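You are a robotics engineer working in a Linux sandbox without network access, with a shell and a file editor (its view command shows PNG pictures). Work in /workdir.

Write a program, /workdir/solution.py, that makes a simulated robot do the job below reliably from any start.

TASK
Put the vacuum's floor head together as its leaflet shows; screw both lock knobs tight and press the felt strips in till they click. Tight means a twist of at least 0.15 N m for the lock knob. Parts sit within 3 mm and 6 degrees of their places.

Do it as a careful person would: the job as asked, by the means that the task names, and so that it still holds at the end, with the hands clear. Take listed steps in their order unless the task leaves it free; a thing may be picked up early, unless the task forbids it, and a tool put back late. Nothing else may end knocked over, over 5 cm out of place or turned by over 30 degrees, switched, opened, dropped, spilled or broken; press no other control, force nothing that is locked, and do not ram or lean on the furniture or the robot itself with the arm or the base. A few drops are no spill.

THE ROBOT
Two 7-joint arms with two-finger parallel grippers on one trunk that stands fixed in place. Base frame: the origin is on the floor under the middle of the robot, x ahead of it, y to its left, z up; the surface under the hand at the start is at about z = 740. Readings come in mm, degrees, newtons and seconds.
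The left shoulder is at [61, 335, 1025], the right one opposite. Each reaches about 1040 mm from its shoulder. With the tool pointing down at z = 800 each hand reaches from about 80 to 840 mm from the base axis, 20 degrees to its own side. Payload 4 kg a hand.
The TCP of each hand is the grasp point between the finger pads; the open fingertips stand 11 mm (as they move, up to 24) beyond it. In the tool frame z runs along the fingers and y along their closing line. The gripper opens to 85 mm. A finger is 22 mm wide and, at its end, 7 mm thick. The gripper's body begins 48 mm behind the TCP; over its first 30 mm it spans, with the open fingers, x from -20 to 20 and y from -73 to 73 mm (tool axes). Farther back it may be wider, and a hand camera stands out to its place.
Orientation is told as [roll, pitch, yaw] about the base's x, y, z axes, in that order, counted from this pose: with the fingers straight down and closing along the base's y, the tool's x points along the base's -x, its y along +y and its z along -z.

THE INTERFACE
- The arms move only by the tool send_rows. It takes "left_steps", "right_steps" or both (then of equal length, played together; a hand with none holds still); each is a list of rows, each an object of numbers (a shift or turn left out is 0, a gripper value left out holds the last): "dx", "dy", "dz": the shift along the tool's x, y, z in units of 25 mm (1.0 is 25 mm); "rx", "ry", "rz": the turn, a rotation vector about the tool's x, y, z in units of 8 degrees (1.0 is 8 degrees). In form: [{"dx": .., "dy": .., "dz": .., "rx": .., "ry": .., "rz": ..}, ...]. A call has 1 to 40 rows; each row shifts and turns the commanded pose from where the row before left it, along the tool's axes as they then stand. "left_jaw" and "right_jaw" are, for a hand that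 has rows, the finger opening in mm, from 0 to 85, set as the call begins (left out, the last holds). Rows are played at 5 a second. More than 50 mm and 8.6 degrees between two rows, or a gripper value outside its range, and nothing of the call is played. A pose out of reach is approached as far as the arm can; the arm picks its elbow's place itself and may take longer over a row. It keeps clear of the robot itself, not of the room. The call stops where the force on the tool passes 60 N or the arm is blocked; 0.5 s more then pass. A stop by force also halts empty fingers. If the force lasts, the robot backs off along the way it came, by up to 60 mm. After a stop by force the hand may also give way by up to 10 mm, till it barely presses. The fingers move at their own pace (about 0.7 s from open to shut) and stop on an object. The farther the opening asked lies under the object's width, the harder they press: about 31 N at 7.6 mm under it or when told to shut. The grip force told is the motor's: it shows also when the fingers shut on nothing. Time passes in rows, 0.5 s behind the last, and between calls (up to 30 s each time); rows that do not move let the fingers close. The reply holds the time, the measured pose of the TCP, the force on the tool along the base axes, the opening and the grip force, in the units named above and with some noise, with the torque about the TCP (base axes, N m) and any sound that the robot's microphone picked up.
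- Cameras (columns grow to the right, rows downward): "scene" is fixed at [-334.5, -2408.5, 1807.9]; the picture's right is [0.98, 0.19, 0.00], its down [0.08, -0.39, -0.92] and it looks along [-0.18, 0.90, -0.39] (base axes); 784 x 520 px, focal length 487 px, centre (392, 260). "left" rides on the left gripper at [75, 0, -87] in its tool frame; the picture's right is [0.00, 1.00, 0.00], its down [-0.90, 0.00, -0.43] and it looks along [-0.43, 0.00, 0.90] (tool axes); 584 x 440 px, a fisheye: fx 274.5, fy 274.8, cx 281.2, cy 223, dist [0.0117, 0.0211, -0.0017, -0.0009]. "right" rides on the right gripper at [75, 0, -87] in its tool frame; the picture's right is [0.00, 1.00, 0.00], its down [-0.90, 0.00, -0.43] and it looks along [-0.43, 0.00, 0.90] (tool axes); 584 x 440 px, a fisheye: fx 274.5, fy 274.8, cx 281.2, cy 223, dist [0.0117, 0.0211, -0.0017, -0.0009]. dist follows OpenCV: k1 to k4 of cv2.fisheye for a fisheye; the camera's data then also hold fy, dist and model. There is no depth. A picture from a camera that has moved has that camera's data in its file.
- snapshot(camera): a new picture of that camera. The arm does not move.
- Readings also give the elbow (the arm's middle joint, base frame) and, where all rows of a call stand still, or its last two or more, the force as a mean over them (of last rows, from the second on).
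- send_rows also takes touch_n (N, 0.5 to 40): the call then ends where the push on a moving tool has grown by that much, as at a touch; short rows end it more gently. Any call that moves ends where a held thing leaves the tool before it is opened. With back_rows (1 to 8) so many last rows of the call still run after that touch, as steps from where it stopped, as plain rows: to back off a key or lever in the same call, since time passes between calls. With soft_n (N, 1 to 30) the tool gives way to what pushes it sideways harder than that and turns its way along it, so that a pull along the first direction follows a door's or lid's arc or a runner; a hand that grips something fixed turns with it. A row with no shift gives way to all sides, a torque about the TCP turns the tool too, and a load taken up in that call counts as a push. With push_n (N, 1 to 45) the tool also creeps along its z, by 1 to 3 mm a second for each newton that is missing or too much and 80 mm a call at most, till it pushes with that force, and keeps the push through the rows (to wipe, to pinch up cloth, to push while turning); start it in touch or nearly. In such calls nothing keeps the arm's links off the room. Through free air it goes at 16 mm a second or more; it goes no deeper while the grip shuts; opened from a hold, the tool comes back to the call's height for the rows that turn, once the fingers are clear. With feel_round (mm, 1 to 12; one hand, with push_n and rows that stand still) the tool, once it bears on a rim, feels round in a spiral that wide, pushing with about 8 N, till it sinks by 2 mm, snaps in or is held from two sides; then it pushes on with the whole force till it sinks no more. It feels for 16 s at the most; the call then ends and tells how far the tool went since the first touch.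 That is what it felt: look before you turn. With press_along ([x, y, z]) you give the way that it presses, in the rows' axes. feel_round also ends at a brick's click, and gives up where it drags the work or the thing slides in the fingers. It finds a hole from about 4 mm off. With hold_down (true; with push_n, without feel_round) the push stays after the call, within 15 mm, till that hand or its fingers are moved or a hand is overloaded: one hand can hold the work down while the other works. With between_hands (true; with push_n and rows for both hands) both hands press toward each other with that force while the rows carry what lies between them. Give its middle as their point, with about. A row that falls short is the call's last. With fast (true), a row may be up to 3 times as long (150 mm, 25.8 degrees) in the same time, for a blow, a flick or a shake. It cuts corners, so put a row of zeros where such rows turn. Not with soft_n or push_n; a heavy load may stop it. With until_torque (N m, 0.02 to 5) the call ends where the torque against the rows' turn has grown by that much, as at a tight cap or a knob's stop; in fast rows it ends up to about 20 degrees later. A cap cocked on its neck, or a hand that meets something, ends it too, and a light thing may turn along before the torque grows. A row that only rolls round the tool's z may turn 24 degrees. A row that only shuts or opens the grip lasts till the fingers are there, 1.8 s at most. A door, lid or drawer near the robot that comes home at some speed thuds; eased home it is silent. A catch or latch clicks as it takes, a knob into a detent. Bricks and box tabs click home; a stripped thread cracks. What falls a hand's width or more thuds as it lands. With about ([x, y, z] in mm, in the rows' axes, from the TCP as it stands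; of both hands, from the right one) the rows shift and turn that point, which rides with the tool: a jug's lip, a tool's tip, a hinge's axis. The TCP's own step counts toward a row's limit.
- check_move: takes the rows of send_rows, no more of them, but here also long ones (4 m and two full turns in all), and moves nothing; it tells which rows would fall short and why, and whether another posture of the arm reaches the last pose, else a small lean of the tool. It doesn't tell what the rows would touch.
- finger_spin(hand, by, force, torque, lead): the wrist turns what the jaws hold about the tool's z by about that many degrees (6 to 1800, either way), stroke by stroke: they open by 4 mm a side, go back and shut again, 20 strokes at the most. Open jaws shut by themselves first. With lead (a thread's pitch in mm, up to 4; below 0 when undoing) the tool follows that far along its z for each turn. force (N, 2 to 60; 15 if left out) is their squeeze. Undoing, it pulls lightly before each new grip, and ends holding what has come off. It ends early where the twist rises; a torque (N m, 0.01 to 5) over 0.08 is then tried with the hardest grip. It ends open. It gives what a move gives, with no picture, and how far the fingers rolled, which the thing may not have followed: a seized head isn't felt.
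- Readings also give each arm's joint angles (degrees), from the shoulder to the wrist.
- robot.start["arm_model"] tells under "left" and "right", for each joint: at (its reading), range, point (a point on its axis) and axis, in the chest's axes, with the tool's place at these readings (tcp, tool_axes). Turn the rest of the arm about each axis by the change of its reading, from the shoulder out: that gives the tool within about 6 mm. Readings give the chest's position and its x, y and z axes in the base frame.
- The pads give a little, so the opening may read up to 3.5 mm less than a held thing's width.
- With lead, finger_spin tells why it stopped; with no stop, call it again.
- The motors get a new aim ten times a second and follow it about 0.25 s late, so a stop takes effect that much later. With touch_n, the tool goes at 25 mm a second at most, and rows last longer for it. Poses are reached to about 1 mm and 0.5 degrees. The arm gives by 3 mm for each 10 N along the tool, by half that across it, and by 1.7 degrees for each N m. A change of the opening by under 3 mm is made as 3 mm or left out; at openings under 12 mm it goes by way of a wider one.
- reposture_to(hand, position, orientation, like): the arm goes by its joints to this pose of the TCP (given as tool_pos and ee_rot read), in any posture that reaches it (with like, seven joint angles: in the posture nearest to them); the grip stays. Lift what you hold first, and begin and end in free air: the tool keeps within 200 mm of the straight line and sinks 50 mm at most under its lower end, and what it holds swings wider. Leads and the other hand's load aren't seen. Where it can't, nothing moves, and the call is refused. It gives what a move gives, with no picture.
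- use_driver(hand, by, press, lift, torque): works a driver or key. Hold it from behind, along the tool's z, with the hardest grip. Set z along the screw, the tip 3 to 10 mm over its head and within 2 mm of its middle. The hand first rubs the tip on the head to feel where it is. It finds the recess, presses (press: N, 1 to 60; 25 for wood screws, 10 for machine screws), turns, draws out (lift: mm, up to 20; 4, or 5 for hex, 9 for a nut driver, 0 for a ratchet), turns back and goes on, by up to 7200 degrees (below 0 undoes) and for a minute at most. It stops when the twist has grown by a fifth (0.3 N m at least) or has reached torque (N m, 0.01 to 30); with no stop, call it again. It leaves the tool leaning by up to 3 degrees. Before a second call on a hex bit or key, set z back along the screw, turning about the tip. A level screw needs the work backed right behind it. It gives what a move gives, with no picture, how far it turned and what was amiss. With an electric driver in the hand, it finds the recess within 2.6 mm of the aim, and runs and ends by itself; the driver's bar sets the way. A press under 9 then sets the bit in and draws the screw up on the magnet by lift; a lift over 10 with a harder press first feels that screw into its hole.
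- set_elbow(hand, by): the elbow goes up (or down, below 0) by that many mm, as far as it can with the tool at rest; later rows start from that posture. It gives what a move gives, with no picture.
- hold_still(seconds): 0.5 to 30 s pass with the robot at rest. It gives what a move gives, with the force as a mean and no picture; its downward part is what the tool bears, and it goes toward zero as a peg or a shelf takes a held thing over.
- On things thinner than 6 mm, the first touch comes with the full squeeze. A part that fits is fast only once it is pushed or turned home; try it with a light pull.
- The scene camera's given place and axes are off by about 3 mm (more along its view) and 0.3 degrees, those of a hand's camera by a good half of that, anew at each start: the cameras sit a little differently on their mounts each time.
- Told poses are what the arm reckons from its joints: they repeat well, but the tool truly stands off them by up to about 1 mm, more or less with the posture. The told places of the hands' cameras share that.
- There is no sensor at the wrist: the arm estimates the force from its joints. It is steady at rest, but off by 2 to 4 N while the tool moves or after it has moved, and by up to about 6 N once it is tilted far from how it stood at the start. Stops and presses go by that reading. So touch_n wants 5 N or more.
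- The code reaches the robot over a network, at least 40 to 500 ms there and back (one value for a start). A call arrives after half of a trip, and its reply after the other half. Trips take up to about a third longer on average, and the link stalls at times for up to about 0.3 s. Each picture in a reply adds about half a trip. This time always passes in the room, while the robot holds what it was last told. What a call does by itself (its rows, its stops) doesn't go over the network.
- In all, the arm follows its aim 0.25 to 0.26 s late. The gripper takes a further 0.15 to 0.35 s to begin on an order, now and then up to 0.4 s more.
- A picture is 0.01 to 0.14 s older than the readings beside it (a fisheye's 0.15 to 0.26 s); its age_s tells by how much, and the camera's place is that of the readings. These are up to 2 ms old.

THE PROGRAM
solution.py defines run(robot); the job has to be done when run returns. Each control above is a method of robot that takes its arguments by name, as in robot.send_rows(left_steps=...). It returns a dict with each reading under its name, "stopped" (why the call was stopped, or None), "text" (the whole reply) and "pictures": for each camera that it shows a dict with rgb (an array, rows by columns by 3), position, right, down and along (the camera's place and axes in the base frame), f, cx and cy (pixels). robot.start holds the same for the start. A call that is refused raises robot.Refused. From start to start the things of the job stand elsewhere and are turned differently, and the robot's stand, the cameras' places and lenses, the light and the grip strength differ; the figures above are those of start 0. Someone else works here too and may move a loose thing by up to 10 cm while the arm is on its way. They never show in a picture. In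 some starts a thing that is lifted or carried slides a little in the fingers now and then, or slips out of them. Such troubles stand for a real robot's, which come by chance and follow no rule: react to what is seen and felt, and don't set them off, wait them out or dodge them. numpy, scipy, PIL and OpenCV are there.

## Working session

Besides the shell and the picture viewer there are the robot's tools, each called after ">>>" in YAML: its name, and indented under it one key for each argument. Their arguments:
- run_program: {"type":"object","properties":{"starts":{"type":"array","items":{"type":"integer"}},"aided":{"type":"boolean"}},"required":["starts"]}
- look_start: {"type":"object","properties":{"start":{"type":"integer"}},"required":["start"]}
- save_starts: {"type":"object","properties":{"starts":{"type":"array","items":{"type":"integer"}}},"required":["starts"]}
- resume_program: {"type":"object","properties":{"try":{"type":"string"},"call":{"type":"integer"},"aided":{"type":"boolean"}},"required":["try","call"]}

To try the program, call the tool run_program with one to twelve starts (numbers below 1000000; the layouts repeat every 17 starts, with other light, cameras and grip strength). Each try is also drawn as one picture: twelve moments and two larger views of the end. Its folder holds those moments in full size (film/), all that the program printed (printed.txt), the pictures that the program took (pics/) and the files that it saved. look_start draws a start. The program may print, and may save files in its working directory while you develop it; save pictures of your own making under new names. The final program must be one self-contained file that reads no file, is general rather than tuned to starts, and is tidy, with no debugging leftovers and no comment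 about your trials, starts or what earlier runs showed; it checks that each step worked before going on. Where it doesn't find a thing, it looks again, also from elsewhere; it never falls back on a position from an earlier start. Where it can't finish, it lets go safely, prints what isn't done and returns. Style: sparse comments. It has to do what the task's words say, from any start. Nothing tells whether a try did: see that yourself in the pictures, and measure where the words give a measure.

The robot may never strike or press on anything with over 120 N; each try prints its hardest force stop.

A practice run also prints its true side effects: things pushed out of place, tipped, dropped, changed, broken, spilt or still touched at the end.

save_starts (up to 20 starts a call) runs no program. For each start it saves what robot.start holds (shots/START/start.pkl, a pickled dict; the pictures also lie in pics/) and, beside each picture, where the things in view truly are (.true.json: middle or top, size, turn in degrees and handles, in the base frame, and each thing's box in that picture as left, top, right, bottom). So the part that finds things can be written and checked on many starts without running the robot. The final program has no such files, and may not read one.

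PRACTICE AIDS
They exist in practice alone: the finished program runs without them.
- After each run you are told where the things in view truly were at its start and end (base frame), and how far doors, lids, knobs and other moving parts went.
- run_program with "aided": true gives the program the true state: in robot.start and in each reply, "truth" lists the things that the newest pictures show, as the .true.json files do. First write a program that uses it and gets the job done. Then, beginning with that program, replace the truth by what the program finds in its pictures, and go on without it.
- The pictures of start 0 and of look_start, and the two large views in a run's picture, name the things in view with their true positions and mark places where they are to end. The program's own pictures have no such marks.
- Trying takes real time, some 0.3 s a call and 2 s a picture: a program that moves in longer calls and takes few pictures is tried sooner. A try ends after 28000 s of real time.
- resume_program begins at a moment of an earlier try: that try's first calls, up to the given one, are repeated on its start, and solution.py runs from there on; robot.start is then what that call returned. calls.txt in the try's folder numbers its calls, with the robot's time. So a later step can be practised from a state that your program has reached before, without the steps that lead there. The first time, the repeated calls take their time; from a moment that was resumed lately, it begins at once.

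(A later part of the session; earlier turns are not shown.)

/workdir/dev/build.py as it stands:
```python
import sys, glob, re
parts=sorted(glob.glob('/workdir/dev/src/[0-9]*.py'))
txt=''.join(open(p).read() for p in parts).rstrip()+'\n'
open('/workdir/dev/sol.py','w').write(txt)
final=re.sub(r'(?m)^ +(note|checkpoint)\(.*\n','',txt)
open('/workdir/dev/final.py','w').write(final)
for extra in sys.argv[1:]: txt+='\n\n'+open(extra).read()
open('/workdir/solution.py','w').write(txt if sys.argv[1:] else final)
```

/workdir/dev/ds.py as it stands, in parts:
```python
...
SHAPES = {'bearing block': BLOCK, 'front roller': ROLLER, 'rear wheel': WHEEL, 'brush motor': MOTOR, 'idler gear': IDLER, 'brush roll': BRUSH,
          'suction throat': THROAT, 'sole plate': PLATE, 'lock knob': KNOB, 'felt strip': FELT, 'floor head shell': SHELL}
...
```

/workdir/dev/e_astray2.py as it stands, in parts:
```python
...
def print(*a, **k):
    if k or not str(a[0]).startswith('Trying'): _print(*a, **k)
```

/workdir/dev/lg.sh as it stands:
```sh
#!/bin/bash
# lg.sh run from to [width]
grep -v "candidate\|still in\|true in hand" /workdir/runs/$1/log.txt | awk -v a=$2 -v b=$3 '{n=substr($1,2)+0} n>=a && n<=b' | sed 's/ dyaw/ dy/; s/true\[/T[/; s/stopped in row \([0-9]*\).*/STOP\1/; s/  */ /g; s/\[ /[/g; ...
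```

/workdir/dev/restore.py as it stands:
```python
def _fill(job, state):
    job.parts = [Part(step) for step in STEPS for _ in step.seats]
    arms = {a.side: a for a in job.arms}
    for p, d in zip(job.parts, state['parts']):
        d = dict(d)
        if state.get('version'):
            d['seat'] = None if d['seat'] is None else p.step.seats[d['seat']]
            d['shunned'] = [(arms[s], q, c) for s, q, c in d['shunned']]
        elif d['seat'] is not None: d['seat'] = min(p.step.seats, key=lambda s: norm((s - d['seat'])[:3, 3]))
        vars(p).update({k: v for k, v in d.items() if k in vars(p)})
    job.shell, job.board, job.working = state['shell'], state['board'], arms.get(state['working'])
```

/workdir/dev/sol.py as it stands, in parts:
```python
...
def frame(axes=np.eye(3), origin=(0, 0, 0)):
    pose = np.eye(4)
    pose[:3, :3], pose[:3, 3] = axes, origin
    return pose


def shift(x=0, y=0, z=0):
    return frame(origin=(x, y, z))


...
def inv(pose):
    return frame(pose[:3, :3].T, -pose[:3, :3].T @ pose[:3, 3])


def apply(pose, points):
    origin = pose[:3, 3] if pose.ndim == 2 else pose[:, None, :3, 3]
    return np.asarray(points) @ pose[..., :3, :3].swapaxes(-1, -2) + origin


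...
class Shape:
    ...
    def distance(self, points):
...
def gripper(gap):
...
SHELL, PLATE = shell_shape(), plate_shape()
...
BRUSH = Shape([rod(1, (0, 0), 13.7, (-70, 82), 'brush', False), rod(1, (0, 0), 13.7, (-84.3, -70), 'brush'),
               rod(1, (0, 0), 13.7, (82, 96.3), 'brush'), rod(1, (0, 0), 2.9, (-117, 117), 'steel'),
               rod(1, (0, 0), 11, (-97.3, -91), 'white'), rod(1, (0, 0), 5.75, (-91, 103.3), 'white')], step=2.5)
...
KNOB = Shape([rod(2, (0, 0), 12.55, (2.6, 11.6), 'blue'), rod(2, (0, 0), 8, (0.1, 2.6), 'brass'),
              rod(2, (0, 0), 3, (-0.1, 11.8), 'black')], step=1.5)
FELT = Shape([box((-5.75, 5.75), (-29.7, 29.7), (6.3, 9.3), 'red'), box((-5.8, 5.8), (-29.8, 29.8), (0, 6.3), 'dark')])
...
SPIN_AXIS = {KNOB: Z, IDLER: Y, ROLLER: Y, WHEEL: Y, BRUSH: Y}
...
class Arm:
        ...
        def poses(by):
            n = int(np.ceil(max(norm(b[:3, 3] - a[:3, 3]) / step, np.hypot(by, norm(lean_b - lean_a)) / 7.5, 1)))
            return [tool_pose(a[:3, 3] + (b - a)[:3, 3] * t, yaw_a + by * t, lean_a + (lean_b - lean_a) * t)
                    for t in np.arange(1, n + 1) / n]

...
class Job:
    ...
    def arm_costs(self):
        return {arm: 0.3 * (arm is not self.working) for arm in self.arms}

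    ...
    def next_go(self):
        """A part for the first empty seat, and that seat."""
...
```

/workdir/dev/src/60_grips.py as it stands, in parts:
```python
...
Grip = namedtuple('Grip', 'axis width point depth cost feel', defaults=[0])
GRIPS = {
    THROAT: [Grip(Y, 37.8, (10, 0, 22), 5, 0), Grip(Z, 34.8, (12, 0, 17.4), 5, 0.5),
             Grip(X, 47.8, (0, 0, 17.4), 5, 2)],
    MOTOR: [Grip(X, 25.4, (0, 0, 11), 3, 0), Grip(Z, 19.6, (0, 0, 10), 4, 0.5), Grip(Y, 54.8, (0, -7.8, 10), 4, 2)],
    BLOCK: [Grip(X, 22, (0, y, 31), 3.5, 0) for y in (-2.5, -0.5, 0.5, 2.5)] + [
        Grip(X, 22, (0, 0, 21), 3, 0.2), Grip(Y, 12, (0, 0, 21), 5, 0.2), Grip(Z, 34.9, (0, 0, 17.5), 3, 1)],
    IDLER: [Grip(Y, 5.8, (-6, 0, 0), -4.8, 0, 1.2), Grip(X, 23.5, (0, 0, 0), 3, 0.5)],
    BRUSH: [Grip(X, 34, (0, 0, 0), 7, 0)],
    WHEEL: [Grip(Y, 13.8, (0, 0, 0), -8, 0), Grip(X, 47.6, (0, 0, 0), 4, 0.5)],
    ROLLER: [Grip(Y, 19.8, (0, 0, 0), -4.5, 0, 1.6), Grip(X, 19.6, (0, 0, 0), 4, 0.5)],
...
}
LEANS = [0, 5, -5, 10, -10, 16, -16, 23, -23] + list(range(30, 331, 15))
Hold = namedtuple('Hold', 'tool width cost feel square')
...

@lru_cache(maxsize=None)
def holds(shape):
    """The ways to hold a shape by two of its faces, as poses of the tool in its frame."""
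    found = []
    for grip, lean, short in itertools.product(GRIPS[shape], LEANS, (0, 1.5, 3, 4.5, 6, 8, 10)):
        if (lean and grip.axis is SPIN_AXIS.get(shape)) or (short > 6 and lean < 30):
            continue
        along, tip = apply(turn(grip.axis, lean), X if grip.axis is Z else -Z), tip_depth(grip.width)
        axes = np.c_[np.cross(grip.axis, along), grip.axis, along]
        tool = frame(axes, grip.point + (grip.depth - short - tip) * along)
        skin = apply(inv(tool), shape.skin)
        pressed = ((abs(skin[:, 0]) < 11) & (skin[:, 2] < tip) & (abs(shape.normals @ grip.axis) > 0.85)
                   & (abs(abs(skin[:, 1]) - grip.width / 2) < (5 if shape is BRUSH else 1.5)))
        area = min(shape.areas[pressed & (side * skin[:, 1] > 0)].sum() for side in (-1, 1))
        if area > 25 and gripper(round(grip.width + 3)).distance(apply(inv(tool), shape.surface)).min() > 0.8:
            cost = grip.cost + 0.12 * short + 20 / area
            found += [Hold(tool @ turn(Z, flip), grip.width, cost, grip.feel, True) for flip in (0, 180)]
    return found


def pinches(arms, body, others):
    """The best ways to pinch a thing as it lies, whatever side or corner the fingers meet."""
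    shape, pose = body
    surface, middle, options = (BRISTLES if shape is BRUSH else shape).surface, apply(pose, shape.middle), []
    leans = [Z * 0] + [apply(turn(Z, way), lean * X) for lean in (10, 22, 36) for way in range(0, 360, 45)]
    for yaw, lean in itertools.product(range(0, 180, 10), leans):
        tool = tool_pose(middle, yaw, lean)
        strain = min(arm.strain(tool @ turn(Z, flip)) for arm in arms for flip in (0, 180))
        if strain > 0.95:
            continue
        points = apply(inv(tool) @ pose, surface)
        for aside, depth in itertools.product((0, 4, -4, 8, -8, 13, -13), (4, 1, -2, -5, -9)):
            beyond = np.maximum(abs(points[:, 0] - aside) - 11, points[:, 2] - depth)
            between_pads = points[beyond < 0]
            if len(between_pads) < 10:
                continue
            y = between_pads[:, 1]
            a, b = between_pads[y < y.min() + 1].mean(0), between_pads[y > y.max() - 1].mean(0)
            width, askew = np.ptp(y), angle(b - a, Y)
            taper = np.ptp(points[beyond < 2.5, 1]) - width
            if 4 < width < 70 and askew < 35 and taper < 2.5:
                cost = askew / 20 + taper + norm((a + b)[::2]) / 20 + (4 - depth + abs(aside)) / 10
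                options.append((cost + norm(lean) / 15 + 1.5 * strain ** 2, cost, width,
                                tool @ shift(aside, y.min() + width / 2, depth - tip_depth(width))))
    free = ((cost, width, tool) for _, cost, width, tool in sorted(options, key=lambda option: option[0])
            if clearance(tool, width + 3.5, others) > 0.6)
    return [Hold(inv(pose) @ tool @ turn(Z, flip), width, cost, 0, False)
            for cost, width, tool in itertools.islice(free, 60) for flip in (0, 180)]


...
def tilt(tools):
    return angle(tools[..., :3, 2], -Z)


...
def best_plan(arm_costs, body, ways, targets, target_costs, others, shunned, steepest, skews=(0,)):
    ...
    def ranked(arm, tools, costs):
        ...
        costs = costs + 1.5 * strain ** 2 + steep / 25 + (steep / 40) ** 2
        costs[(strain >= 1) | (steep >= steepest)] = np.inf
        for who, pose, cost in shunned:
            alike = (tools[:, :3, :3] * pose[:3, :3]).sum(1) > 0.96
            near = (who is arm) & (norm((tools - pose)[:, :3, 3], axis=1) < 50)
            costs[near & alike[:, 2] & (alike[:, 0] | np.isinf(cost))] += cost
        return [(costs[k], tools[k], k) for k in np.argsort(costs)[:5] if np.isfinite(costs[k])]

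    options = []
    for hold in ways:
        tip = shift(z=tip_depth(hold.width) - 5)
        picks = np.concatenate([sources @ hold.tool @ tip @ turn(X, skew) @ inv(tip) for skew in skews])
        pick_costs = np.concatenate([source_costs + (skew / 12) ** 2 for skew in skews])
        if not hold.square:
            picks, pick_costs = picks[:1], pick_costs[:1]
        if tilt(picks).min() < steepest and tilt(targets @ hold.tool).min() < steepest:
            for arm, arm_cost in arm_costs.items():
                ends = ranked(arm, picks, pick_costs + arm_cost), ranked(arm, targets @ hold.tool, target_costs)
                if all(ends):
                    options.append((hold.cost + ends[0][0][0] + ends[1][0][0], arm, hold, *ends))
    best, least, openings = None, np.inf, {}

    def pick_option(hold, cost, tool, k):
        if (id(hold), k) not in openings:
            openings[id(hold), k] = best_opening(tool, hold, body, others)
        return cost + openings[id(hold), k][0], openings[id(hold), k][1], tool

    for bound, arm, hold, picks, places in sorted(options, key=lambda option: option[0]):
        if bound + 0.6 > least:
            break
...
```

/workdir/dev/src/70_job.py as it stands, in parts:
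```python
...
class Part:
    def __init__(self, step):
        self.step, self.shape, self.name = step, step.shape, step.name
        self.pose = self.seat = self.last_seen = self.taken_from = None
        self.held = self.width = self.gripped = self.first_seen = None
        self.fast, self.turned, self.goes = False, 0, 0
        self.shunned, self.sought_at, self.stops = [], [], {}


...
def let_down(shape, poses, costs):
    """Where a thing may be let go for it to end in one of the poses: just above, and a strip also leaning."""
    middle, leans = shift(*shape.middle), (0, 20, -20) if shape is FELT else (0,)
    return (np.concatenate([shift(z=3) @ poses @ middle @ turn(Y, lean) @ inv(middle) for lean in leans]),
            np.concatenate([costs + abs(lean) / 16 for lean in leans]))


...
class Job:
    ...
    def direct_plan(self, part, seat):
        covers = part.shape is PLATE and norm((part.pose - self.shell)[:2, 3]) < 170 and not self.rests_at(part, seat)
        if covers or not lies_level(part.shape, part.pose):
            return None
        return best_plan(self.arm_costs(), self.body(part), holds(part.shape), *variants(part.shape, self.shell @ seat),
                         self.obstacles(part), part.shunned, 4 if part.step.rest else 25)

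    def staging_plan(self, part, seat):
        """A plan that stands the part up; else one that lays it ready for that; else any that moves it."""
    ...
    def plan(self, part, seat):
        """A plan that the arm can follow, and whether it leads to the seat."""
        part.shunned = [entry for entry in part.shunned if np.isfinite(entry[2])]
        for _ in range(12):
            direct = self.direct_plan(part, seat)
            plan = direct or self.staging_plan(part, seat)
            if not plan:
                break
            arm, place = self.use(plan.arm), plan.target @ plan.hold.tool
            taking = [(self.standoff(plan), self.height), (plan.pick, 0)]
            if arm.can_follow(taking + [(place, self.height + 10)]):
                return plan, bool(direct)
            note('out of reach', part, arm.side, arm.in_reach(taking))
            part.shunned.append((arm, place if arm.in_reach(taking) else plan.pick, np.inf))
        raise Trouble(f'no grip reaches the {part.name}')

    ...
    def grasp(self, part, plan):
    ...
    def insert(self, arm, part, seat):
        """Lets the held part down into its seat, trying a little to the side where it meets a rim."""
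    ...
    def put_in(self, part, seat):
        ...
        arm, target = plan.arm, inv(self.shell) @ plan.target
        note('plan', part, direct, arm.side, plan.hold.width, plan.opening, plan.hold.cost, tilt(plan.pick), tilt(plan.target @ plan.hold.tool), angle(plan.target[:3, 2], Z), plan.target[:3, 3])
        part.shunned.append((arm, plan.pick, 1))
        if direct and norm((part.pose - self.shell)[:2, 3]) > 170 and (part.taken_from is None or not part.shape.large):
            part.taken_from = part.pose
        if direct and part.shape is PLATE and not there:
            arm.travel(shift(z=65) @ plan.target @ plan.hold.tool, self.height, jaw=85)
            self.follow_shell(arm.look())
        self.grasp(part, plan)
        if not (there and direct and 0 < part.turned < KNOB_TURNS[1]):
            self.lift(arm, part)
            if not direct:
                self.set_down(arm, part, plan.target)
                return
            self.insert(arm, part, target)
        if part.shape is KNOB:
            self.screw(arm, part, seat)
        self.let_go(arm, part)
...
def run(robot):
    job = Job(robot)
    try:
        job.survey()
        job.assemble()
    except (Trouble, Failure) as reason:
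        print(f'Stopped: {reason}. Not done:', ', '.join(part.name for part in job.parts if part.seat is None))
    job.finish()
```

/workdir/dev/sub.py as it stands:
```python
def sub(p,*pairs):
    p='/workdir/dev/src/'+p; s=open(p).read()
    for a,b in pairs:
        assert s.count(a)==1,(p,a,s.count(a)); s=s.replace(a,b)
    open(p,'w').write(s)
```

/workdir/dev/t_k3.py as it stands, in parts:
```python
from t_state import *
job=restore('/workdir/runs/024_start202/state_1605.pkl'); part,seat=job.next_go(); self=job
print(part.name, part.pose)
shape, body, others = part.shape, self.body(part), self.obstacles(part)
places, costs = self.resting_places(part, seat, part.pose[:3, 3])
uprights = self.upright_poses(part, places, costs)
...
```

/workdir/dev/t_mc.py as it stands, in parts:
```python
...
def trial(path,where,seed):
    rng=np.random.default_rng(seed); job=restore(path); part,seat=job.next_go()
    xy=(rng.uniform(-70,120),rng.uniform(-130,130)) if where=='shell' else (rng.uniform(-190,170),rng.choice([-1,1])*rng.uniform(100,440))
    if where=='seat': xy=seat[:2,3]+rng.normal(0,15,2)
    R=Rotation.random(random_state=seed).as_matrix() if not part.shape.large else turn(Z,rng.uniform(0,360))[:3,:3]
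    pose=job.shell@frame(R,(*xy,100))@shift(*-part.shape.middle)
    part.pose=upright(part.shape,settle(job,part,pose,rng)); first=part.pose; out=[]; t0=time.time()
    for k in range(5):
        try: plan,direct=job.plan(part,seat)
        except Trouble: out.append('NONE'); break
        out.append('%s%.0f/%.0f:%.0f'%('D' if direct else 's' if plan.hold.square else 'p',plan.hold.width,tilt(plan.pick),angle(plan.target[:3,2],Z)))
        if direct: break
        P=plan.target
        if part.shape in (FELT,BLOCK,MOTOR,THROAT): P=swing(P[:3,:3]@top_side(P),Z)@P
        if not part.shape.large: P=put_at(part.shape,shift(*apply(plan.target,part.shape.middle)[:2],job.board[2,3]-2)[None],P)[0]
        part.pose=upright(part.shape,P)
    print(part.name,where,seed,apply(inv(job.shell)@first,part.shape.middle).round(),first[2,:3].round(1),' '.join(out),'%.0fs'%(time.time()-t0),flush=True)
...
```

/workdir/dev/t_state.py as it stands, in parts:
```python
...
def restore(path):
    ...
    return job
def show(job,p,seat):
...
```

```bash
cd /workdir/runs; for f in 02[0-4]*/log.txt 01[89]*/log.txt; do awk -v f=${f%%/*} '/reply finger_spin/ {s=s" "$7; sub(/\x27,/,"",s); on=1} on && / shell \[/ {l=$0; sub(/.*shell /,"",l); sub(/@.*/,"",l); print f, s, l; s=""; on=0}' $f; done | sed 's/\.0//g; s/  */ /g' | cut -c1-120 | head -70; grep -h "knob" 024_start203/*.txt | grep -iv "lock knob @\|plan\|hunt\|TROUB\|ASTRAY\|====\|still in" | head -5 | cut -c1-400; ls 024_start203 | grep -v state
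```

```text
020_start101 720 720 720 12 1 [ 07 -0.52 0.1 0.1 05 -0.18] 0.74 
020_start101 720 720 682 1 [ 1.43 -0.36 0.3 -0.12 05 -0.89] 0.61 
020_start75 720 720 720 1 1 [-0.61 0.14 0.46 08 02 -0.2 ] 0.57 
020_start75 720 720 682 1 [-1.68 -0.36 0.28 -06 06 0.18] 0.75 
020_start79 720 720 720 1 1 [-1.64 0.66 -0.14 0.11 05 -0.3 ] 0.60 
020_start79 720 720 720 11 2 [ 0.58 -0.47 01 -0.1 -03 0.1 ] 0.61 
020_start80 720 720 720 11 2 [-0.5 -0.18 0.16 0.11 -05 08] 0.67 
020_start80 720 720 720 2 1 [ 06 0.24 0.35 -0.1 08 -09] 0.66 
020_start85 720 720 720 2 20 [-04 0.68 0.46 07 03 -0.78] 0.55 
020_start85 720 720 720 11 1 [-0.71 0.57 0.37 -09 -03 -08] 0.64 
020_start87 720 720 720 12 1 [ 08 -0.85 0.25 0.11 0. -0.35] 0.60 
020_start87 720 720 720 2 1 [-0.5 -0.56 0.2 -08 03 0.12] 0.73 
020_start88 720 720 720 1 2 [-15 -01 05 04 04 -0.14] 0.63 
020_start88 720 720 720 2 2 [ 0.3 0.89 0.29 -04 08 -0.38] 0.75 
020_start91 720 720 720 12 2 [-0.49 -0.63 0.33 09 02 -0.47] 0.56 
020_start91 720 720 720 11 7 [ 0.17 0.53 0.44 -0.1 0.12 -0.45] 0.69 
023_start68 720 720 720 2 1 [0.53 0.29 0.28 0.13 01 0.4 ] 0.64 
023_start68 720 720 720 1 1 [ 0.48 1.36 0.27 -06 0. -0.51] 0.63 
023_start69 720 720 687 20 [ 1.34 1.22 0.36 -0.1 0.1 -0.41] 0.64 
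023_start70 720 720 720 11 1 [0.46 02 0.2 08 07 0.23] 0.69 
023_start74 720 720 720 11 1 [-0.57 0.1 0.26 0.13 07 -0.35] 0.72 
023_start74 640 [-0.42 0.29 0.2 -09 -01 02] 0.66 
023_start74 490 [-0.3 06 0.32 -0.1 01 -01] 0.64 
023_start74 720 720 720 660 [-01 -0.11 0.15 -09 -02 -0. ] 0.62 
023_start74 720 720 720 720 720 [-0.54 02 -0. -02 06 -0.17] 0.75 
023_start74 720 720 720 720 720 [-0.35 09 -0.1 -02 07 -0.13] 0.74 
023_start74 720 720 720 700 [-0.44 0.12 0.13 -02 07 -0.12] 0.74 
023_start74 720 720 720 720 720 [ 03 0.39 02 06 -0. -01] 0.68 
024_start200 720 720 720 2 1 [ 0.53 -0.29 0.29 07 04 0.13] 0.63 
024_start200 720 720 720 2 20 [ 0.99 0.55 -0.23 -02 0. -0.4 ] 0.63 
024_start201 720 720 694 1 [-1.54 -0.85 0.17 08 04 -0.57] 0.66 
024_start201 720 720 720 1 1 [-0.5 1.38 0.34 -09 -05 0.48] 0.67 
024_start202 720 720 720 11 2 [-0.35 -0.33 0.19 0.11 -01 -0.25] 0.63 
024_start203 720 720 720 11 7 [ 1.79 1.93 -0.25 02 0. -16] 0.24 
024_start203 720 720 720 11 1 [ 1.4 1.86 -08 -06 -0. -0.75] 0.68 
018_start68 880 900 373 1 [ 0.75 -0.12 0.34 0.1 01 -03] 0.54 
018_start68 870 900 399 20 [ 0.19 06 -0.19 -03 -0. -0.46] 0.63 
018_start69 790 900 450 1 [-0.82 -0.93 0.34 09 05 -0.24] 0.63 
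018_start69 850 890 424 1 [-0.1 -0.73 -02 -09 01 09] 0.55 
018_start70 770 900 476 2 [-0.24 -0.24 0.13 09 03 -0.29] 0.64 
018_start70 850 720 578 2 [ 0.12 -0.84 0.24 -0.15 04 -07] 0.61 
018_start74 880 890 399 20 [ 0.1 -0.26 0.14 06 -0. 0.1 ] 0.68 
018_start74 890 720 553 1 [-0.59 -0.41 0.19 -08 04 0.32] 0.70 
018_start76 990 720 450 1 [-0.5 -0.66 -09 06 04 -0.19] 0.50 
018_start76 950 900 296 1 [-0.47 0.64 05 -09 02 0.13] 0.51 
018_start77 960 730 476 1 [-0.54 0.13 0.24 08 01 -03] 0.64 
018_start77 850 710 604 1 [-0.12 0.58 -0.14 -08 01 -0.19] 0.51 
018_start81 850 720 720 11 1 [-0.54 0.42 05 01 04 -0.35] 0.57 
018_start81 940 720 502 1 [-1.1 -0.88 0.24 -0.11 05 0.41] 0.58 
018_start84 940 710 502 1 [-0.15 -0.54 0.19 06 01 -0.24] 0.59 
018_start84 790 900 476 1 [-2.75 -0.8 0.19 -0.1 -05 0.32] 0.58 
019_start71 1000 720 450 1 [-0.52 0.42 -03 07 04 -01] 0.67 
019_start71 960 720 476 2 [-0.93 0.36 0.17 -07 03 0.47] 0.66 
019_start72 tilt: tilt: tilt: tilt: [-0.27 -0.46 0.1 06 04 -07] 0.58 
019_start72 tilt: tilt: tilt: tilt: [-0.1 -01 0.38 -0.13 03 -01] 0.59 
019_start73 900 900 361 1 [-0.54 08 05 04 -0. -0.16] 0.67 
019_start73 1030 720 406 1 [-0.4 0.56 -0.2 -03 01 02] 0.61 
019_start78 880 710 553 2 [ 0.29 06 -0. 03 03 0.17] 0.68 
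019_start78 870 720 553 2 [-0.55 0.1 0.2 -08 09 0.16] 0.73 
019_start82 840 720 604 1 [ 0.28 -0.98 04 03 03 -02] 0.56 
019_start82 840 890 431 1 [-0.75 -0.66 03 -07 0.1 -0.31] 0.72 
019_start83 780 720 656 1 [-0.67 -0.16 0.13 0.11 -0. -0.36] 0.58 
019_start83 870 890 399 7 [-0.27 -0.14 09 -0.12 -01 07] 0.59 
019_start91 870 900 399 1 [-0.86 -0.89 0.55 0.11 07 -0.35] 0.60 
019_start91 890 720 552 1 1 [ 03 -0.54 -02 -02 03 0.12] 0.62 
calls.txt
film
film.png
log.txt
pics
printed.txt
shots.pkl
solution.py
trace.txt
```

```bash
cd /workdir/dev; export OMP_NUM_THREADS=1 OPENBLAS_NUM_THREADS=1; cp -r src src_v6a; grep -h " plan .* True " ../runs/02[0-4]*/log.txt | awk '{print $4,$5,$8,"cost",$10}' | sort | uniq -c | awk '$1>=2' | head -60
cat > t_plans.py <<'E'
"""the plan at each GO state of some runs"""
from t_state import *
for run in sys.argv[1:]:
    for path in sorted(glob.glob(f'/workdir/runs/{run}/state_*.pkl'),key=lambda p:int(p.split('_')[-1][:-4])):
        job=restore(path); part,seat=job.next_go()
        if part is None or part.pose is None: continue
        print(run[-3:],path.split('_')[-1][:-4],end=' '); show(job,part,seat); sys.stdout.flush()
E
(python3 t_plans.py 020_start75 020_start79 020_start80 > /tmp/p1_old 2>&1 &  python3 t_plans.py 024_start200 024_start203 > /tmp/p2_old 2>&1; wait); wc -l /tmp/p?_old; tail -n 3 /tmp/p2_old
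```

```text
     43 bearing block 22 cost 0.25
      5 bearing block 22 cost 0.43
     20 brush motor 25.40 cost 0.08
      2 brush motor 25.40 cost 0.28
     20 brush roll 34 cost 0.06
     44 felt strip 11.70 cost 0.32
      3 felt strip 11.70 cost 0.64
      2 felt strip 59.70 cost 1.14
      6 felt strip 59.70 cost 1.80
      3 front roller 19.60 cost 1.91
     44 front roller 19.80 cost 0.54
      5 idler gear 5.80 cost 0.23
     16 idler gear 5.80 cost 0.51
     27 lock knob 25.40 cost 0.19
     10 lock knob 25.40 cost 0.20
     10 lock knob 25.40 cost 0.44
     50 rear wheel 13.80 cost 0.06
      2 rear wheel 13.80 cost 0.44
     18 sole plate 7.60 cost 0.08
     25 suction throat 37.80 cost 0.05
   46 /tmp/p1_old
   74 /tmp/p2_old
  120 total
203 1965 felt strip [ -9.99 242.41   0.33] up 20 False left w 11.7 cost 0.3 open 21.7 tilts 10 0 -> up 0 [ -9.37 240.63   0.57] 1.1s
203 2016 felt strip [-134.61  355.06   -4.  ] up 0 True left w 11.7 cost 0.6 open 17.7 tilts 0 0 -> up 0 [17. 58. 43.] 0.2s
203 2076 felt strip [-126.79  337.98   -2.36] up 0 True left w 11.7 cost 0.3 open 17.7 tilts 0 0 -> up 0 [17. 58. 43.] 0.2s
```

```bash
cd /workdir/dev; export OMP_NUM_THREADS=1 OPENBLAS_NUM_THREADS=1; cat > /tmp/ed.py <<'E'
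import sys; sys.path.insert(0,'/workdir/dev')
from sub import sub
sub('60_grips.py',
("""    BRUSH: [Grip(X, 34, (0, 0, 0), 7, 0)],
""","""    BRUSH: [Grip(X, 34, (0, y, 0), 7, abs(y) / 15) for y in (0, -25, 25, -50, 50)],
"""),
("""@lru_cache(maxsize=None)
def holds(shape):""","""def bites(shape, tool, width, reach):
    \"\"\"Do both pads meet the shape at its widest, and not just with their rims?\"\"\"
    x, y, z = np.meshgrid(np.arange(-9, 10, 2), (-width / 2, width / 2), np.arange(-22, 9) - 0.5)
    gaps = shape.distance(apply(tool, np.c_[x.ravel(), y.ravel(), z.ravel() + reach])).reshape(x.shape)
    return ((gaps < gaps.min((1, 2), keepdims=True) + 0.12) & (z < -2)).sum((1, 2)).min() >= 3


@lru_cache(maxsize=None)
def holds(shape):"""),
("""    for grip, lean, short in itertools.product(GRIPS[shape], LEANS, (0, 1.5, 3, 4.5, 6, 8, 10)):
        if (lean and grip.axis is SPIN_AXIS.get(shape)) or (short > 6 and lean < 30):
            continue
""","""    asides = (0, 4, -4, 7, -7) if shape in FLAT else (0,)
    for grip, lean, short, aside in itertools.product(GRIPS[shape], LEANS, (0, 1.5, 3, 4.5, 6, 8, 10), asides):
        if (lean and grip.axis is SPIN_AXIS.get(shape)) or ((short > 6 or aside) and lean < 30):
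            continue
"""),
("""        tool = frame(axes, grip.point + (grip.depth - short - tip) * along)
""","""        tool = frame(axes, grip.point) @ shift(aside, 0, grip.depth - short - tip)
"""),
("""        if area > 25 and gripper(round(grip.width + 3)).distance(apply(inv(tool), shape.surface)).min() > 0.8:
            cost = grip.cost + 0.12 * short + 20 / area
""","""        if (area > 25 and bites(shape, tool, grip.width, tip + grip.feel)
                and gripper(round(grip.width + 3)).distance(apply(inv(tool), shape.surface)).min() > 0.8):
            cost = grip.cost + 0.12 * (short + abs(aside)) + 20 / area
"""),
("""LEANS = [0,""","""FLAT = KNOB, FELT
LEANS = [0,"""),
("if 4 < width < 70 and askew < 35 and taper < 2.5:","if 4 < width < 70 and askew < min(35, 1000 / shape.radius) and taper < 2.5:"),
)
sub('70_job.py',
("""just above, and a strip also leaning.\"\"\"
    middle, leans = shift(*shape.middle), (0, 20, -20) if shape is FELT else (0,)""",
"""just above, and a flat one also leaning.\"\"\"
    middle, leans = shift(*shape.middle), {FELT: (0, 20, -20), KNOB: (0, 12, -12)}.get(shape, (0,))"""),
)
E
python3 /tmp/ed.py; python3 build.py; cat > t_holds.py <<'E'
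from ds import *
import collections
for name,s in SHAPES.items():
    if s is SHELL: continue
    t0=time.time(); h=holds(s)[::2]; t=time.time()-t0
    c=collections.defaultdict(list)
    for x in h:
        if abs(x.tool[2,2]+1)<1e-6: c[x.width].append(round(x.cost,2))
    print(name,len(h),'%.1fs'%t,{k:[float(q) for q in v] for k,v in c.items()})
E
python3 t_holds.py; python3 t_k3.py | tail -n 12 | cut -c1-500
```

```text
bearing block 1168 1.9s {22: [0.25, 0.43, 0.74, 1.3, 0.25, 0.43, 0.74, 1.3, 0.25, 0.43, 0.74, 1.3, 0.25, 0.43, 0.74, 1.3, 0.3, 0.49, 0.69, 0.87, 1.07], 12: [0.26, 0.45, 0.65, 0.83, 1.02]}
front roller 148 0.2s {19.6: [0.61, 0.83, 1.01]}
rear wheel 126 0.3s {13.8: [0.44, 0.62], 47.6: [0.62, 0.8, 1.03]}
brush motor 502 0.9s {25.4: [0.08, 0.28, 0.46, 0.69, 0.87], 54.8: [2.18, 2.46, 2.64, 3.09]}
idler gear 60 0.1s {23.5: [0.88, 1.16]}
brush roll 709 2.6s {34: [0.06, 0.26, 0.44, 0.62, 0.83, 1.72, 1.92, 2.1, 2.28, 2.5, 1.72, 1.92, 2.1, 2.28, 2.5, 3.39, 3.59, 3.77, 3.95, 4.17, 3.39, 3.59, 3.77, 3.95, 4.17]}
suction throat 517 1.9s {37.8: [0.05, 0.23, 0.43, 0.61, 0.8]}
sole plate 0 0.8s {}
lock knob 378 0.5s {25.4: [0.2, 0.44, 0.62, 0.93]}
felt strip 1946 1.9s {11.7: [0.14, 0.32, 0.64], 59.7: [0.78, 0.96, 1.14, 1.62]}
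w 25.4 z [ 0.5   0.   -0.87] tip [ 5.81  0.   10.43] cost 1.77
[None, None, np.float64(8.7), None, None, None, None, np.float64(8.9), None, None, np.float64(8.4), np.float64(8.1), None, None, None, None, np.float64(9.3), None, None, None, np.float64(10.3), np.float64(9.4), None, None, None, np.float64(8.3), np.float64(9.0), None, np.float64(8.3), np.float64(7.8), None, None, None, None, np.float64(9.1), None, np.float64(9.1), np.float64(9.4), np.float64(8.8), np.float64(8.8), np.float64(10.0), None, None, None, None, None, None, None, None, np.float64(10.1)
Plan(arm=<sol.Arm object at 0x7f9cf29b8b90>, hold=Hold(tool=array([[  0.87,   0.  ,   0.5 ,  -7.42],
       [  0.  ,   1.  ,   0.  ,   0.  ],
       [ -0.5 ,   0.  ,   0.87, -14.36],
       [  0.  ,   0.  ,   0.  ,   1.  ]]), width=25.4, cost=np.float64(0.9065880039051055), feel=0, square=True), opening=49.4, pick=array([[ -0.82,   0.32,  -0.47, 380.95],
       [  0.28,   0.95,   0.15,   7.19],
       [  0.49,  -0.01,  -0.87, 776.47],
       [  0.  ,   0.  ,   0.  ,   1.  ]]), target=array([[   0.1 ,   -0.87,   -0.49,  536.94],
       [  -0.18,   -0.5 ,    0.85, -135.26],
       [  -0.98,    0.  ,   -0.21,  765.77],
       [   0.  ,    0.  ,    0.  ,    1.  ]]), cost=np.float64(8.161341425887427))
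```

```bash
cd /workdir/dev; export OMP_NUM_THREADS=1 OPENBLAS_NUM_THREADS=1; cat > /tmp/ed.py <<'E'
import sys; sys.path.insert(0,'/workdir/dev')
from sub import sub
sub('60_grips.py',
("gaps.min((1, 2), keepdims=True) + 0.12)","gaps.min((1, 2), keepdims=True).clip(0.1) + 0.12)"))
E
python3 /tmp/ed.py; python3 build.py; python3 t_holds.py; (python3 t_plans.py 020_start75 020_start79 020_start80 > /tmp/p1_new 2>&1 &  python3 t_plans.py 024_start200 024_start203 > /tmp/p2_new 2>&1; wait); diff <(cat /tmp/p?_old | sed 's/ [0-9.]*s$//') <(cat /tmp/p?_new | sed 's/ [0-9.]*s$//'); cat /tmp/p?_new | awk '{print $NF}' | sort -n | tail -n 5
```

```text
bearing block 1170 1.7s {22: [0.25, 0.43, 0.74, 1.3, 0.25, 0.43, 0.74, 1.3, 0.25, 0.43, 0.74, 1.3, 0.25, 0.43, 0.74, 1.3, 0.3, 0.49, 0.69, 0.87, 1.07], 12: [0.26, 0.45, 0.65, 0.83, 1.02]}
front roller 150 0.2s {19.8: [0.36, 0.54], 19.6: [0.61, 0.83, 1.01]}
rear wheel 128 0.2s {13.8: [0.06, 0.24, 0.44, 0.62], 47.6: [0.62, 0.8, 1.03]}
brush motor 522 0.8s {25.4: [0.08, 0.28, 0.46, 0.69, 0.87], 54.8: [2.18, 2.46, 2.64, 3.09, 3.27]}
idler gear 63 0.1s {5.8: [0.23, 0.51, 0.9], 23.5: [0.88, 1.16]}
brush roll 709 2.4s {34: [0.06, 0.26, 0.44, 0.62, 0.83, 1.72, 1.92, 2.1, 2.28, 2.5, 1.72, 1.92, 2.1, 2.28, 2.5, 3.39, 3.59, 3.77, 3.95, 4.17, 3.39, 3.59, 3.77, 3.95, 4.17]}
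suction throat 517 1.6s {37.8: [0.05, 0.23, 0.43, 0.61, 0.8]}
sole plate 38 1.0s {7.6: [0.08, 0.34, 0.52, 0.7]}
lock knob 381 0.5s {25.4: [0.2, 0.44, 0.62, 0.93]}
felt strip 1946 1.8s {11.7: [0.14, 0.32, 0.64], 59.7: [0.78, 0.96, 1.14, 1.62]}
28c28
< t79 605 lock knob [-176.85 -336.32  -10.46] up 0 True right w 25.4 cost 1.5 open 49.4 tilts 0 0 -> up 0 [  48. -100.   43.]
---
> t79 605 lock knob [-176.85 -336.32  -10.46] up 0 False right w 25.4 cost 0.2 open 49.4 tilts 5 5 -> up 0 [ -64.1  -370.17    0.65]
94c94
< 203 831 brush roll [  92.76 -166.8    15.92] up 0 False right w 56.18841119232054 cost 2.7 open 72.2 tilts 0 0 -> up 0 [ 118.59 -278.2    22.08]
---
> 203 831 brush roll [  92.76 -166.8    15.92] up 0 True left w 34 cost 2.5 open 50.0 tilts 10 18 -> up 15 [-18.    0.   26.5]
109c109
< 203 1546 lock knob [-116.21 -424.25   -4.04] up 46 False right w 25.4 cost 1.3 open 31.4 tilts 34 15 -> up 90 [ 128.99 -299.29   13.13]
---
> 203 1546 lock knob [-116.21 -424.25   -4.04] up 46 False right w 25.4 cost 1.1 open 31.4 tilts 24 48 -> up 12 [ -23.01 -377.36    0.81]
116c116
< 203 1893 felt strip [-152.57  126.28    6.89] up 180 False left w 59.7 cost 1.6 open 83.7 tilts 30 40 -> up 110 [ -9.44 245.     7.96]
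---
> 203 1893 felt strip [-152.57  126.28    6.89] up 180 False left w 59.7 cost 2.2 open 83.7 tilts 45 25 -> up 110 [ -9.29 236.26   7.96]
3.7s
15.9s
21.9s
39.0s
70.5s
```

```bash
cd /workdir/dev; export OMP_NUM_THREADS=1 OPENBLAS_NUM_THREADS=1; cat > /tmp/ed.py <<'E'
import sys; sys.path.insert(0,'/workdir/dev')
from sub import sub
sub('60_grips.py',
("""    options = []
    for hold in ways:
        tip =""","""    def downward(poses, limit):
        alongs = np.reshape([hold.tool[:3, 2] for hold in ways], (-1, 3))
        return (alongs @ poses[:, 2, :3].T).min(1) < -np.cos(np.radians(limit))

    options = []
    for hold in itertools.compress(ways, downward(sources, steepest + max(skews)) & downward(targets, steepest)):
        tip ="""),
("""        if tilt(picks).min() < steepest and tilt(targets @ hold.tool).min() < steepest:
            for arm, arm_cost in arm_costs.items():
                ends = ranked(arm, picks, pick_costs + arm_cost), ranked(arm, targets @ hold.tool, target_costs)
                if all(ends):
                    options.append((hold.cost + ends[0][0][0] + ends[1][0][0], arm, hold, *ends))
""","""        for arm, arm_cost in arm_costs.items():
            starts = ranked(arm, picks, pick_costs + arm_cost)
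            ends = starts and ranked(arm, targets @ hold.tool, target_costs)
            if ends:
                options.append((hold.cost + starts[0][0] + ends[0][0], arm, hold, starts, ends))
"""),
("""FLAT = KNOB, FELT
""",""),
("asides = (0, 4, -4, 7, -7) if shape in FLAT else (0,)","asides = {KNOB: (0, 4, -4, 7, -7), FELT: (0, 5, -5)}.get(shape, (0,))"),
)
E
python3 /tmp/ed.py; python3 build.py; (python3 t_plans.py 020_start75 020_start79 020_start80 > /tmp/p1_new 2>&1 &  python3 t_plans.py 024_start200 024_start203 > /tmp/p2_new 2>&1; wait); diff <(cat /tmp/p?_old | sed 's/ [0-9.]*s$//') <(cat /tmp/p?_new | sed 's/ [0-9.]*s$//'); cat /tmp/p?_new | awk '{print $NF, $3,$4}' | sort -n | tail -n 5;  cat /tmp/p?_old | awk '{print $NF, $3,$4}' | sort -n | tail -n 5; ls ../runs/014_start56/state*
```

```text
28c28
< t79 605 lock knob [-176.85 -336.32  -10.46] up 0 True right w 25.4 cost 1.5 open 49.4 tilts 0 0 -> up 0 [  48. -100.   43.]
---
> t79 605 lock knob [-176.85 -336.32  -10.46] up 0 False right w 25.4 cost 0.2 open 49.4 tilts 5 5 -> up 0 [ -64.1  -370.17    0.65]
94c94
< 203 831 brush roll [  92.76 -166.8    15.92] up 0 False right w 56.18841119232054 cost 2.7 open 72.2 tilts 0 0 -> up 0 [ 118.59 -278.2    22.08]
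---
> 203 831 brush roll [  92.76 -166.8    15.92] up 0 True left w 34 cost 2.5 open 50.0 tilts 10 18 -> up 15 [-18.    0.   26.5]
109c109
< 203 1546 lock knob [-116.21 -424.25   -4.04] up 46 False right w 25.4 cost 1.3 open 31.4 tilts 34 15 -> up 90 [ 128.99 -299.29   13.13]
---
> 203 1546 lock knob [-116.21 -424.25   -4.04] up 46 False right w 25.4 cost 1.1 open 31.4 tilts 24 48 -> up 12 [ -23.01 -377.36    0.81]
116c116
< 203 1893 felt strip [-152.57  126.28    6.89] up 180 False left w 59.7 cost 1.6 open 83.7 tilts 30 40 -> up 110 [ -9.44 245.     7.96]
---
> 203 1893 felt strip [-152.57  126.28    6.89] up 180 False left w 59.7 cost 1.8 open 83.7 tilts 45 25 -> up 110 [ -9.29 236.26   7.96]
3.5s bearing block
9.7s bearing block
14.5s felt strip
21.2s brush roll
27.7s felt strip
9.2s brush roll
9.2s felt strip
14.1s lock knob
17.7s bearing block
19.0s felt strip
../runs/014_start56/state_079.pkl
../runs/014_start56/state_111.pkl
../runs/014_start56/state_179.pkl
../runs/014_start56/state_212.pkl
../runs/014_start56/state_244.pkl
../runs/014_start56/state_277.pkl
../runs/014_start56/state_314.pkl
../runs/014_start56/state_350.pkl
../runs/014_start56/state_385.pkl
../runs/014_start56/state_409.pkl
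../runs/014_start56/state_442.pkl
../runs/014_start56/state_481.pkl
../runs/014_start56/state_517.pkl
../runs/014_start56/state_553.pkl
../runs/014_start56/state_589.pkl
../runs/014_start56/state_619.pkl
../runs/014_start56/state_660.pkl
../runs/014_start56/state_684.pkl
../runs/014_start56/state_701.pkl
```

```bash
cd /workdir/dev; export OMP_NUM_THREADS=1 OPENBLAS_NUM_THREADS=1; cat > /tmp/ed.py <<'E'
import sys; sys.path.insert(0,'/workdir/dev')
from sub import sub
sub('70_job.py',
("self.fast, self.turned, self.goes = False, 0, 0","self.fast, self.turned, self.goes, self.fumbles = False, 0, 0, 0"),
("""            direct = self.direct_plan(part, seat)
            plan = direct or self.staging_plan(part, seat)
            if not plan:""","""            plan = direct = self.direct_plan(part, seat)
            if not direct or (part.fumbles > 1 and not part.turned):
                plan = self.staging_plan(part, seat) or direct
            if not plan:"""),
("return plan, bool(direct)","return plan, plan is direct"),
("""        self.grasp(part, plan)
""","""        part.fumbles += 1
        self.grasp(part, plan)
        part.fumbles = 0
"""),
("""    except (Trouble, Failure) as reason:
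        print(f'Stopped""","""    except Exception as reason:
        print(f'Stopped"""),
)
E
python3 /tmp/ed.py; python3 build.py; cat restore.py; sed -i 's/if part.shape in (FELT,BLOCK,MOTOR,THROAT)/if part.shape in (FELT,BLOCK,MOTOR,THROAT,KNOB)/' t_mc.py; (timeout 560 python3 t_mc.py board 16 481 > /tmp/o1 2>&1 & timeout 560 python3 t_mc.py board 12 589 > /tmp/o2 2>&1; wait); cat /tmp/o1 /tmp/o2
```

```text
def _fill(job, state):
    job.parts = [Part(step) for step in STEPS for _ in step.seats]
    arms = {a.side: a for a in job.arms}
    for p, d in zip(job.parts, state['parts']):
        d = dict(d)
        if state.get('version'):
            d['seat'] = None if d['seat'] is None else p.step.seats[d['seat']]
            d['shunned'] = [(arms[s], q, c) for s, q, c in d['shunned']]
        elif d['seat'] is not None: d['seat'] = min(p.step.seats, key=lambda s: norm((s - d['seat'])[:3, 3]))
        vars(p).update({k: v for k, v in d.items() if k in vars(p)})
    job.shell, job.board, job.working = state['shell'], state['board'], arms.get(state['working'])
sole plate board 0 [ 39. 156.  42.] [-0.  -0.3  1. ] s8/18:0 D8/0:0 1s
sole plate board 1 [ -6. 160.  37.] [ 0.  -0.2  1. ] s8/14:0 D8/0:0 0s
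sole plate board 2 [ -95. -389.   18.] [0.  0.2 1. ] s8/1:0 D8/0:0 0s
sole plate board 3 [-148. -370.    9.] [-0.1 -0.1  1. ] s8/9:0 D8/0:0 0s
sole plate board 4 [158. 440.   5.] [-0.1  0.   1. ] s8/4:0 D8/0:0 1s
sole plate board 5 [  91. -281.    4.] [ 0. -0.  1.] D8/0:0 0s
sole plate board 6 [ -4. 227.  25.] [-0.2  0.1  1. ] s8/12:0 D8/0:0 0s
sole plate board 7 [ 28. 363.  18.] [-0. -0.  1.] D8/0:0 0s
sole plate board 8 [ -68. -217.   36.] [-0.1  0.1  1. ] s8/9:0 D8/0:0 0s
sole plate board 9 [138. 309.  17.] [ 0.  -0.1  1. ] s8/4:0 D8/0:0 0s
sole plate board 10 [ 180. -385.    9.] [-0.1  0.1  1. ] s8/25:0 D8/0:0 0s
sole plate board 11 [-142.  311.   14.] [ 0.  -0.1  1. ] D8/4:0 0s
sole plate board 12 [-118.  187.   26.] [-0.1 -0.2  1. ] s8/9:0 D8/0:0 0s
sole plate board 13 [137. 389.  12.] [-0.   0.1  1. ] s8/3:0 D8/0:0 0s
sole plate board 14 [113. 347.  15.] [-0.  -0.1  1. ] s8/8:0 D8/0:0 0s
sole plate board 15 [ 64. 216.  42.] [-0. -0.  1.] D8/2:0 0s
felt strip board 0 [ 34. 145.   3.] [-0.1 -0.   1. ] s12/20:0 D12/0:0 5s
felt strip board 1 [-12. 153.   4.] [ 0.4 -0.  -0.9] s60/18:110 s60/30:20 D12/0:0 39s
felt strip board 2 [ -95. -373.    2.] [-0.  0.  1.] D12/0:0 0s
felt strip board 3 [-151. -378.    3.] [ 1.  0. -0.] s60/46:20 D12/0:0 1s
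felt strip board 4 [146. 438.  -4.] [ 0.8 -0.   0.6] s60/6:20 D12/0:0 1s
felt strip board 5 [ 100. -279.    4.] [-0.7  0.   0.7] s60/15:20 D12/0:0 1s
felt strip board 6 [ 15. 235.   3.] [ 1. -0. -0.] s60/30:20 D12/0:0 1s
felt strip board 7 [ 23. 354.   2.] [ 0.  0. -1.] s60/30:110 s60/30:20 D12/0:0 34s
felt strip board 8 [ -67. -204.    3.] [-0.3  0.   1. ] s12/6:0 D12/0:0 1s
felt strip board 9 [113. 308.   2.] [0. 0. 1.] D60/0:0 0s
felt strip board 10 [ 155. -381.    3.] [ 1.  0. -0.] s60/45:20 D12/0:0 1s
felt strip board 11 [-174.  312.   -5.] [-0.5  0.   0.8] s60/2:20 D12/0:0 1s
```

```bash
cd /workdir/dev; bash lg.sh 023_start70 1376 1720 170 | grep -v "^#[0-9]* shell\|check\|review\|====" | head -50
```

```text
#1376 ASTRAY rear wheel 44 -48
#1376 TROUBLE practice
#1390 hunt at rear wheel @[600.8 -19.7 797.1] y0.0 err[-3.23 -6.67 -4.93] dy -89.0 tilt 0/87 T[604, -13, 802]
#1402 searched rear wheel @[603.6 -12.8 802.9] y85.6 err[-0.39 0.23 0.86] dy -3.4 tilt 69/87 T[604, -13, 802] (0.56 0.72 12544.40)
#1418 refined rear wheel @[603.5 -12.6 802.9] y84.4 err[-0.45 0.35 0.91] dy -4.6 tilt 69/87 T[604, -13, 802] (0.67 0.73 9641.73)
#1422 searched rear wheel @[603.5 -12.6 802.8] y84.6 err[-0.5 0.36 0.81] dy -4.4 tilt 69/87 T[604, -13, 802] (0.60 0.73 12469.43)
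#1423 plan rear wheel False left 47.60 71.60 0.62 33.09 45.00 0.00 [424.13 390.48 775.71]
#1427 before grip rear wheel @[603.7 -12.9 802.6] y85.0 err[-0.32 0.06 0.64] dy -1.7 tilt 69/87 T[604, -13, 802] 0.61 0.73 6604.47 [0.39 0.94]
#1433 at grip [-0.16 0.73 0.06 0.24 0.44 -0.23] None
#1434 gripped 47.70 31.90 [-0.12 0.51 -0.33 0.24 0.25 -0.18]
#1436 in hand rear wheel @[603.6 -13.5 803.4] y127.6 err[-0.37 -0.51 1.37] dy -0.9 tilt 75/87 T[604, -13, 802] [0.4 0.13 -0.] 0.82
#1439 stop STOP38
#1439 TROUBLE the left hand did not get there: STOP38
#1453 hunt at rear wheel @[421.1 416.5 779.] y0.0 err[-1.85 -3.51 17.01] dy 21.0 tilt 0/100 T[423, 420, 762]
#1465 searched rear wheel @[422.9 420. 761.7] y-23.7 err[-0.14 0.01 -0.28] dy -2.7 tilt 80/100 T[423, 420, 762] (0.48 0.80 13006.34)
#1481 refined rear wheel @[422.8 420.1 761.4] y-20.5 err[-0.18 0.06 -0.57] dy 0.5 tilt 79/100 T[423, 420, 762] (0.29 0.79 7385.01)
#1485 searched rear wheel @[422.9 420.2 761.7] y-25.9 err[-0.14 0.17 -0.32] dy -4.9 tilt 79/100 T[423, 420, 762] (0.41 0.78 12895.58)
#1486 plan rear wheel False left 47.60 71.60 0.62 49.26 30.00 0.00 [424.14 410.48 775.71]
#1490 before grip rear wheel @[423.1 419.9 762.3] y-25.8 err[0.08 -0.06 0.3] dy -1.3 tilt 79/100 T[423, 420, 762] -0.74 0.83 1764.54 [0.7 0.76]
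#1490 TROUBLE the rear wheel is no longer where it was
#1508 refined rear wheel @[422.6 420.1 761.3] y-26.7 err[-0.38 0.13 -0.7] dy -5.7 tilt 79/100 T[423, 420, 762] (0.34 0.77 7962.25)
#1512 searched rear wheel @[422.7 420. 761.9] y-23.2 err[-0.27 0.04 -0.07] dy -2.2 tilt 75/100 T[423, 420, 762] (0.42 0.79 13255.87)
#1513 plan rear wheel False left 47.60 71.60 0.62 30.45 45.00 0.00 [424.14 410.48 775.71]
#1517 before grip rear wheel @[423. 419.9 762.1] y-22.9 err[-0.02 -0.09 0.08] dy 1.8 tilt 75/100 T[423, 420, 762] 0.41 0.88 4804.95 [0.32 1.05]
#1523 at grip [-0.36 0.13 0.52 0.09 -0.43 -0.05] None
#1524 gripped 47.40 33.10 [0.03 0.51 0.18 -0.01 -0.43 -0.05]
#1526 in hand rear wheel @[423.7 419.7 761.9] y-23.1 err[0.68 -0.26 -0.09] dy 4.6 tilt 75/100 T[423, 420, 762] [-0.19 0.28 0.] 0.83
#1534 set down -0.96 STOP14
#1544 refined rear wheel @[426.3 408.9 773.7] y18.7 err[0.25 -0.11 0.7] dy -0.3 tilt 0/146 T[426, 409, 773] (-0.07 0.77 2776.80)
#1548 searched rear wheel @[426.3 408.8 773.5] y18.8 err[0.27 -0.2 0.46] dy -0.2 tilt 0/146 T[426, 409, 773] (0.01 0.76 4283.17)
#1549 plan rear wheel True left 13.80 37.80 0.06 0.02 0.00 0.00 [639.14 98.28 785.82]
#1553 before grip rear wheel @[426. 408.5 772.7] y18.9 err[0.03 -0.49 -0.27] dy -0.1 tilt 0/146 T[426, 409, 773] -0.32 0.91 2092.09 [0.38 0.13]
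#1553 TROUBLE the rear wheel is no longer where it was
#1571 refined rear wheel @[426.3 408.7 773.2] y18.7 err[0.26 -0.27 0.18] dy -0.3 tilt 0/146 T[426, 409, 773] (-0.10 0.78 2671.70)
#1575 searched rear wheel @[426.3 408.7 773.3] y19.0 err[0.35 -0.29 0.33] dy -0.0 tilt 0/146 T[426, 409, 773] (-0.03 0.77 4158.61)
#1587 hunt at rear wheel @[413.1 404.5 779.] y0.0 err[-12.86 -4.51 6.01] dy -19.0 tilt 0/146 T[426, 409, 773]
#1599 searched rear wheel @[426.3 408.9 773.4] y19.2 err[0.3 -0.09 0.39] dy 0.2 tilt 0/146 T[426, 409, 773] (0.04 0.74 4434.02)
#1600 plan rear wheel True left 13.80 37.80 0.06 0.09 0.00 0.00 [638.92 98.2 785.79]
#1604 before grip rear wheel @[426. 408.7 772.8] y18.9 err[0.01 -0.29 -0.25] dy -0.1 tilt 0/146 T[426, 409, 773] -0.34 0.80 2099.46 [0.36 0.33]
#1604 TROUBLE the rear wheel is no longer where it was
#1622 refined rear wheel @[426.3 408.7 773.1] y18.6 err[0.27 -0.26 0.07] dy -0.4 tilt 0/146 T[426, 409, 773] (-0.13 0.77 2442.65)
#1626 searched rear wheel @[426.3 408.8 773.2] y18.8 err[0.34 -0.24 0.21] dy -0.2 tilt 0/146 T[426, 409, 773] (-0.06 0.76 3873.64)
#1638 hunt at rear wheel @[437.1 416.5 779.] y0.0 err[11.15 7.47 6.01] dy -19.0 tilt 0/146 T[426, 409, 773]
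#1650 searched rear wheel @[426.2 409. 773.6] y18.8 err[0.25 0.04 0.61] dy -0.2 tilt 0/146 T[426, 409, 773] (-0.05 0.77 3811.74)
#1650 hunt at rear wheel @[413.1 404.5 779.] y0.0 err[-12.86 -4.51 6.01] dy -19.0 tilt 0/146 T[426, 409, 773]
#1662 searched rear wheel @[426.3 408.8 773.5] y18.8 err[0.32 -0.24 0.48] dy -0.2 tilt 0/146 T[426, 409, 773] (0.00 0.76 4271.15)
#1663 plan rear wheel True left 13.80 37.80 0.06 0.07 0.00 0.00 [639.05 98.33 785.85]
#1667 before grip rear wheel @[427.1 408.8 772.7] y18.8 err[1.07 -0.24 -0.28] dy -0.2 tilt 0/146 T[426, 409, 773] 0.27 0.89 2137.84 [0.75 0.08]
#1673 at grip [-0.05 -0.14 -0.55 -0.05 -0.4 -0.04] None
#1674 gripped 14.10 36.50 [-0.15 0.14 0.45 0.05 -0.2 -0.04]
```

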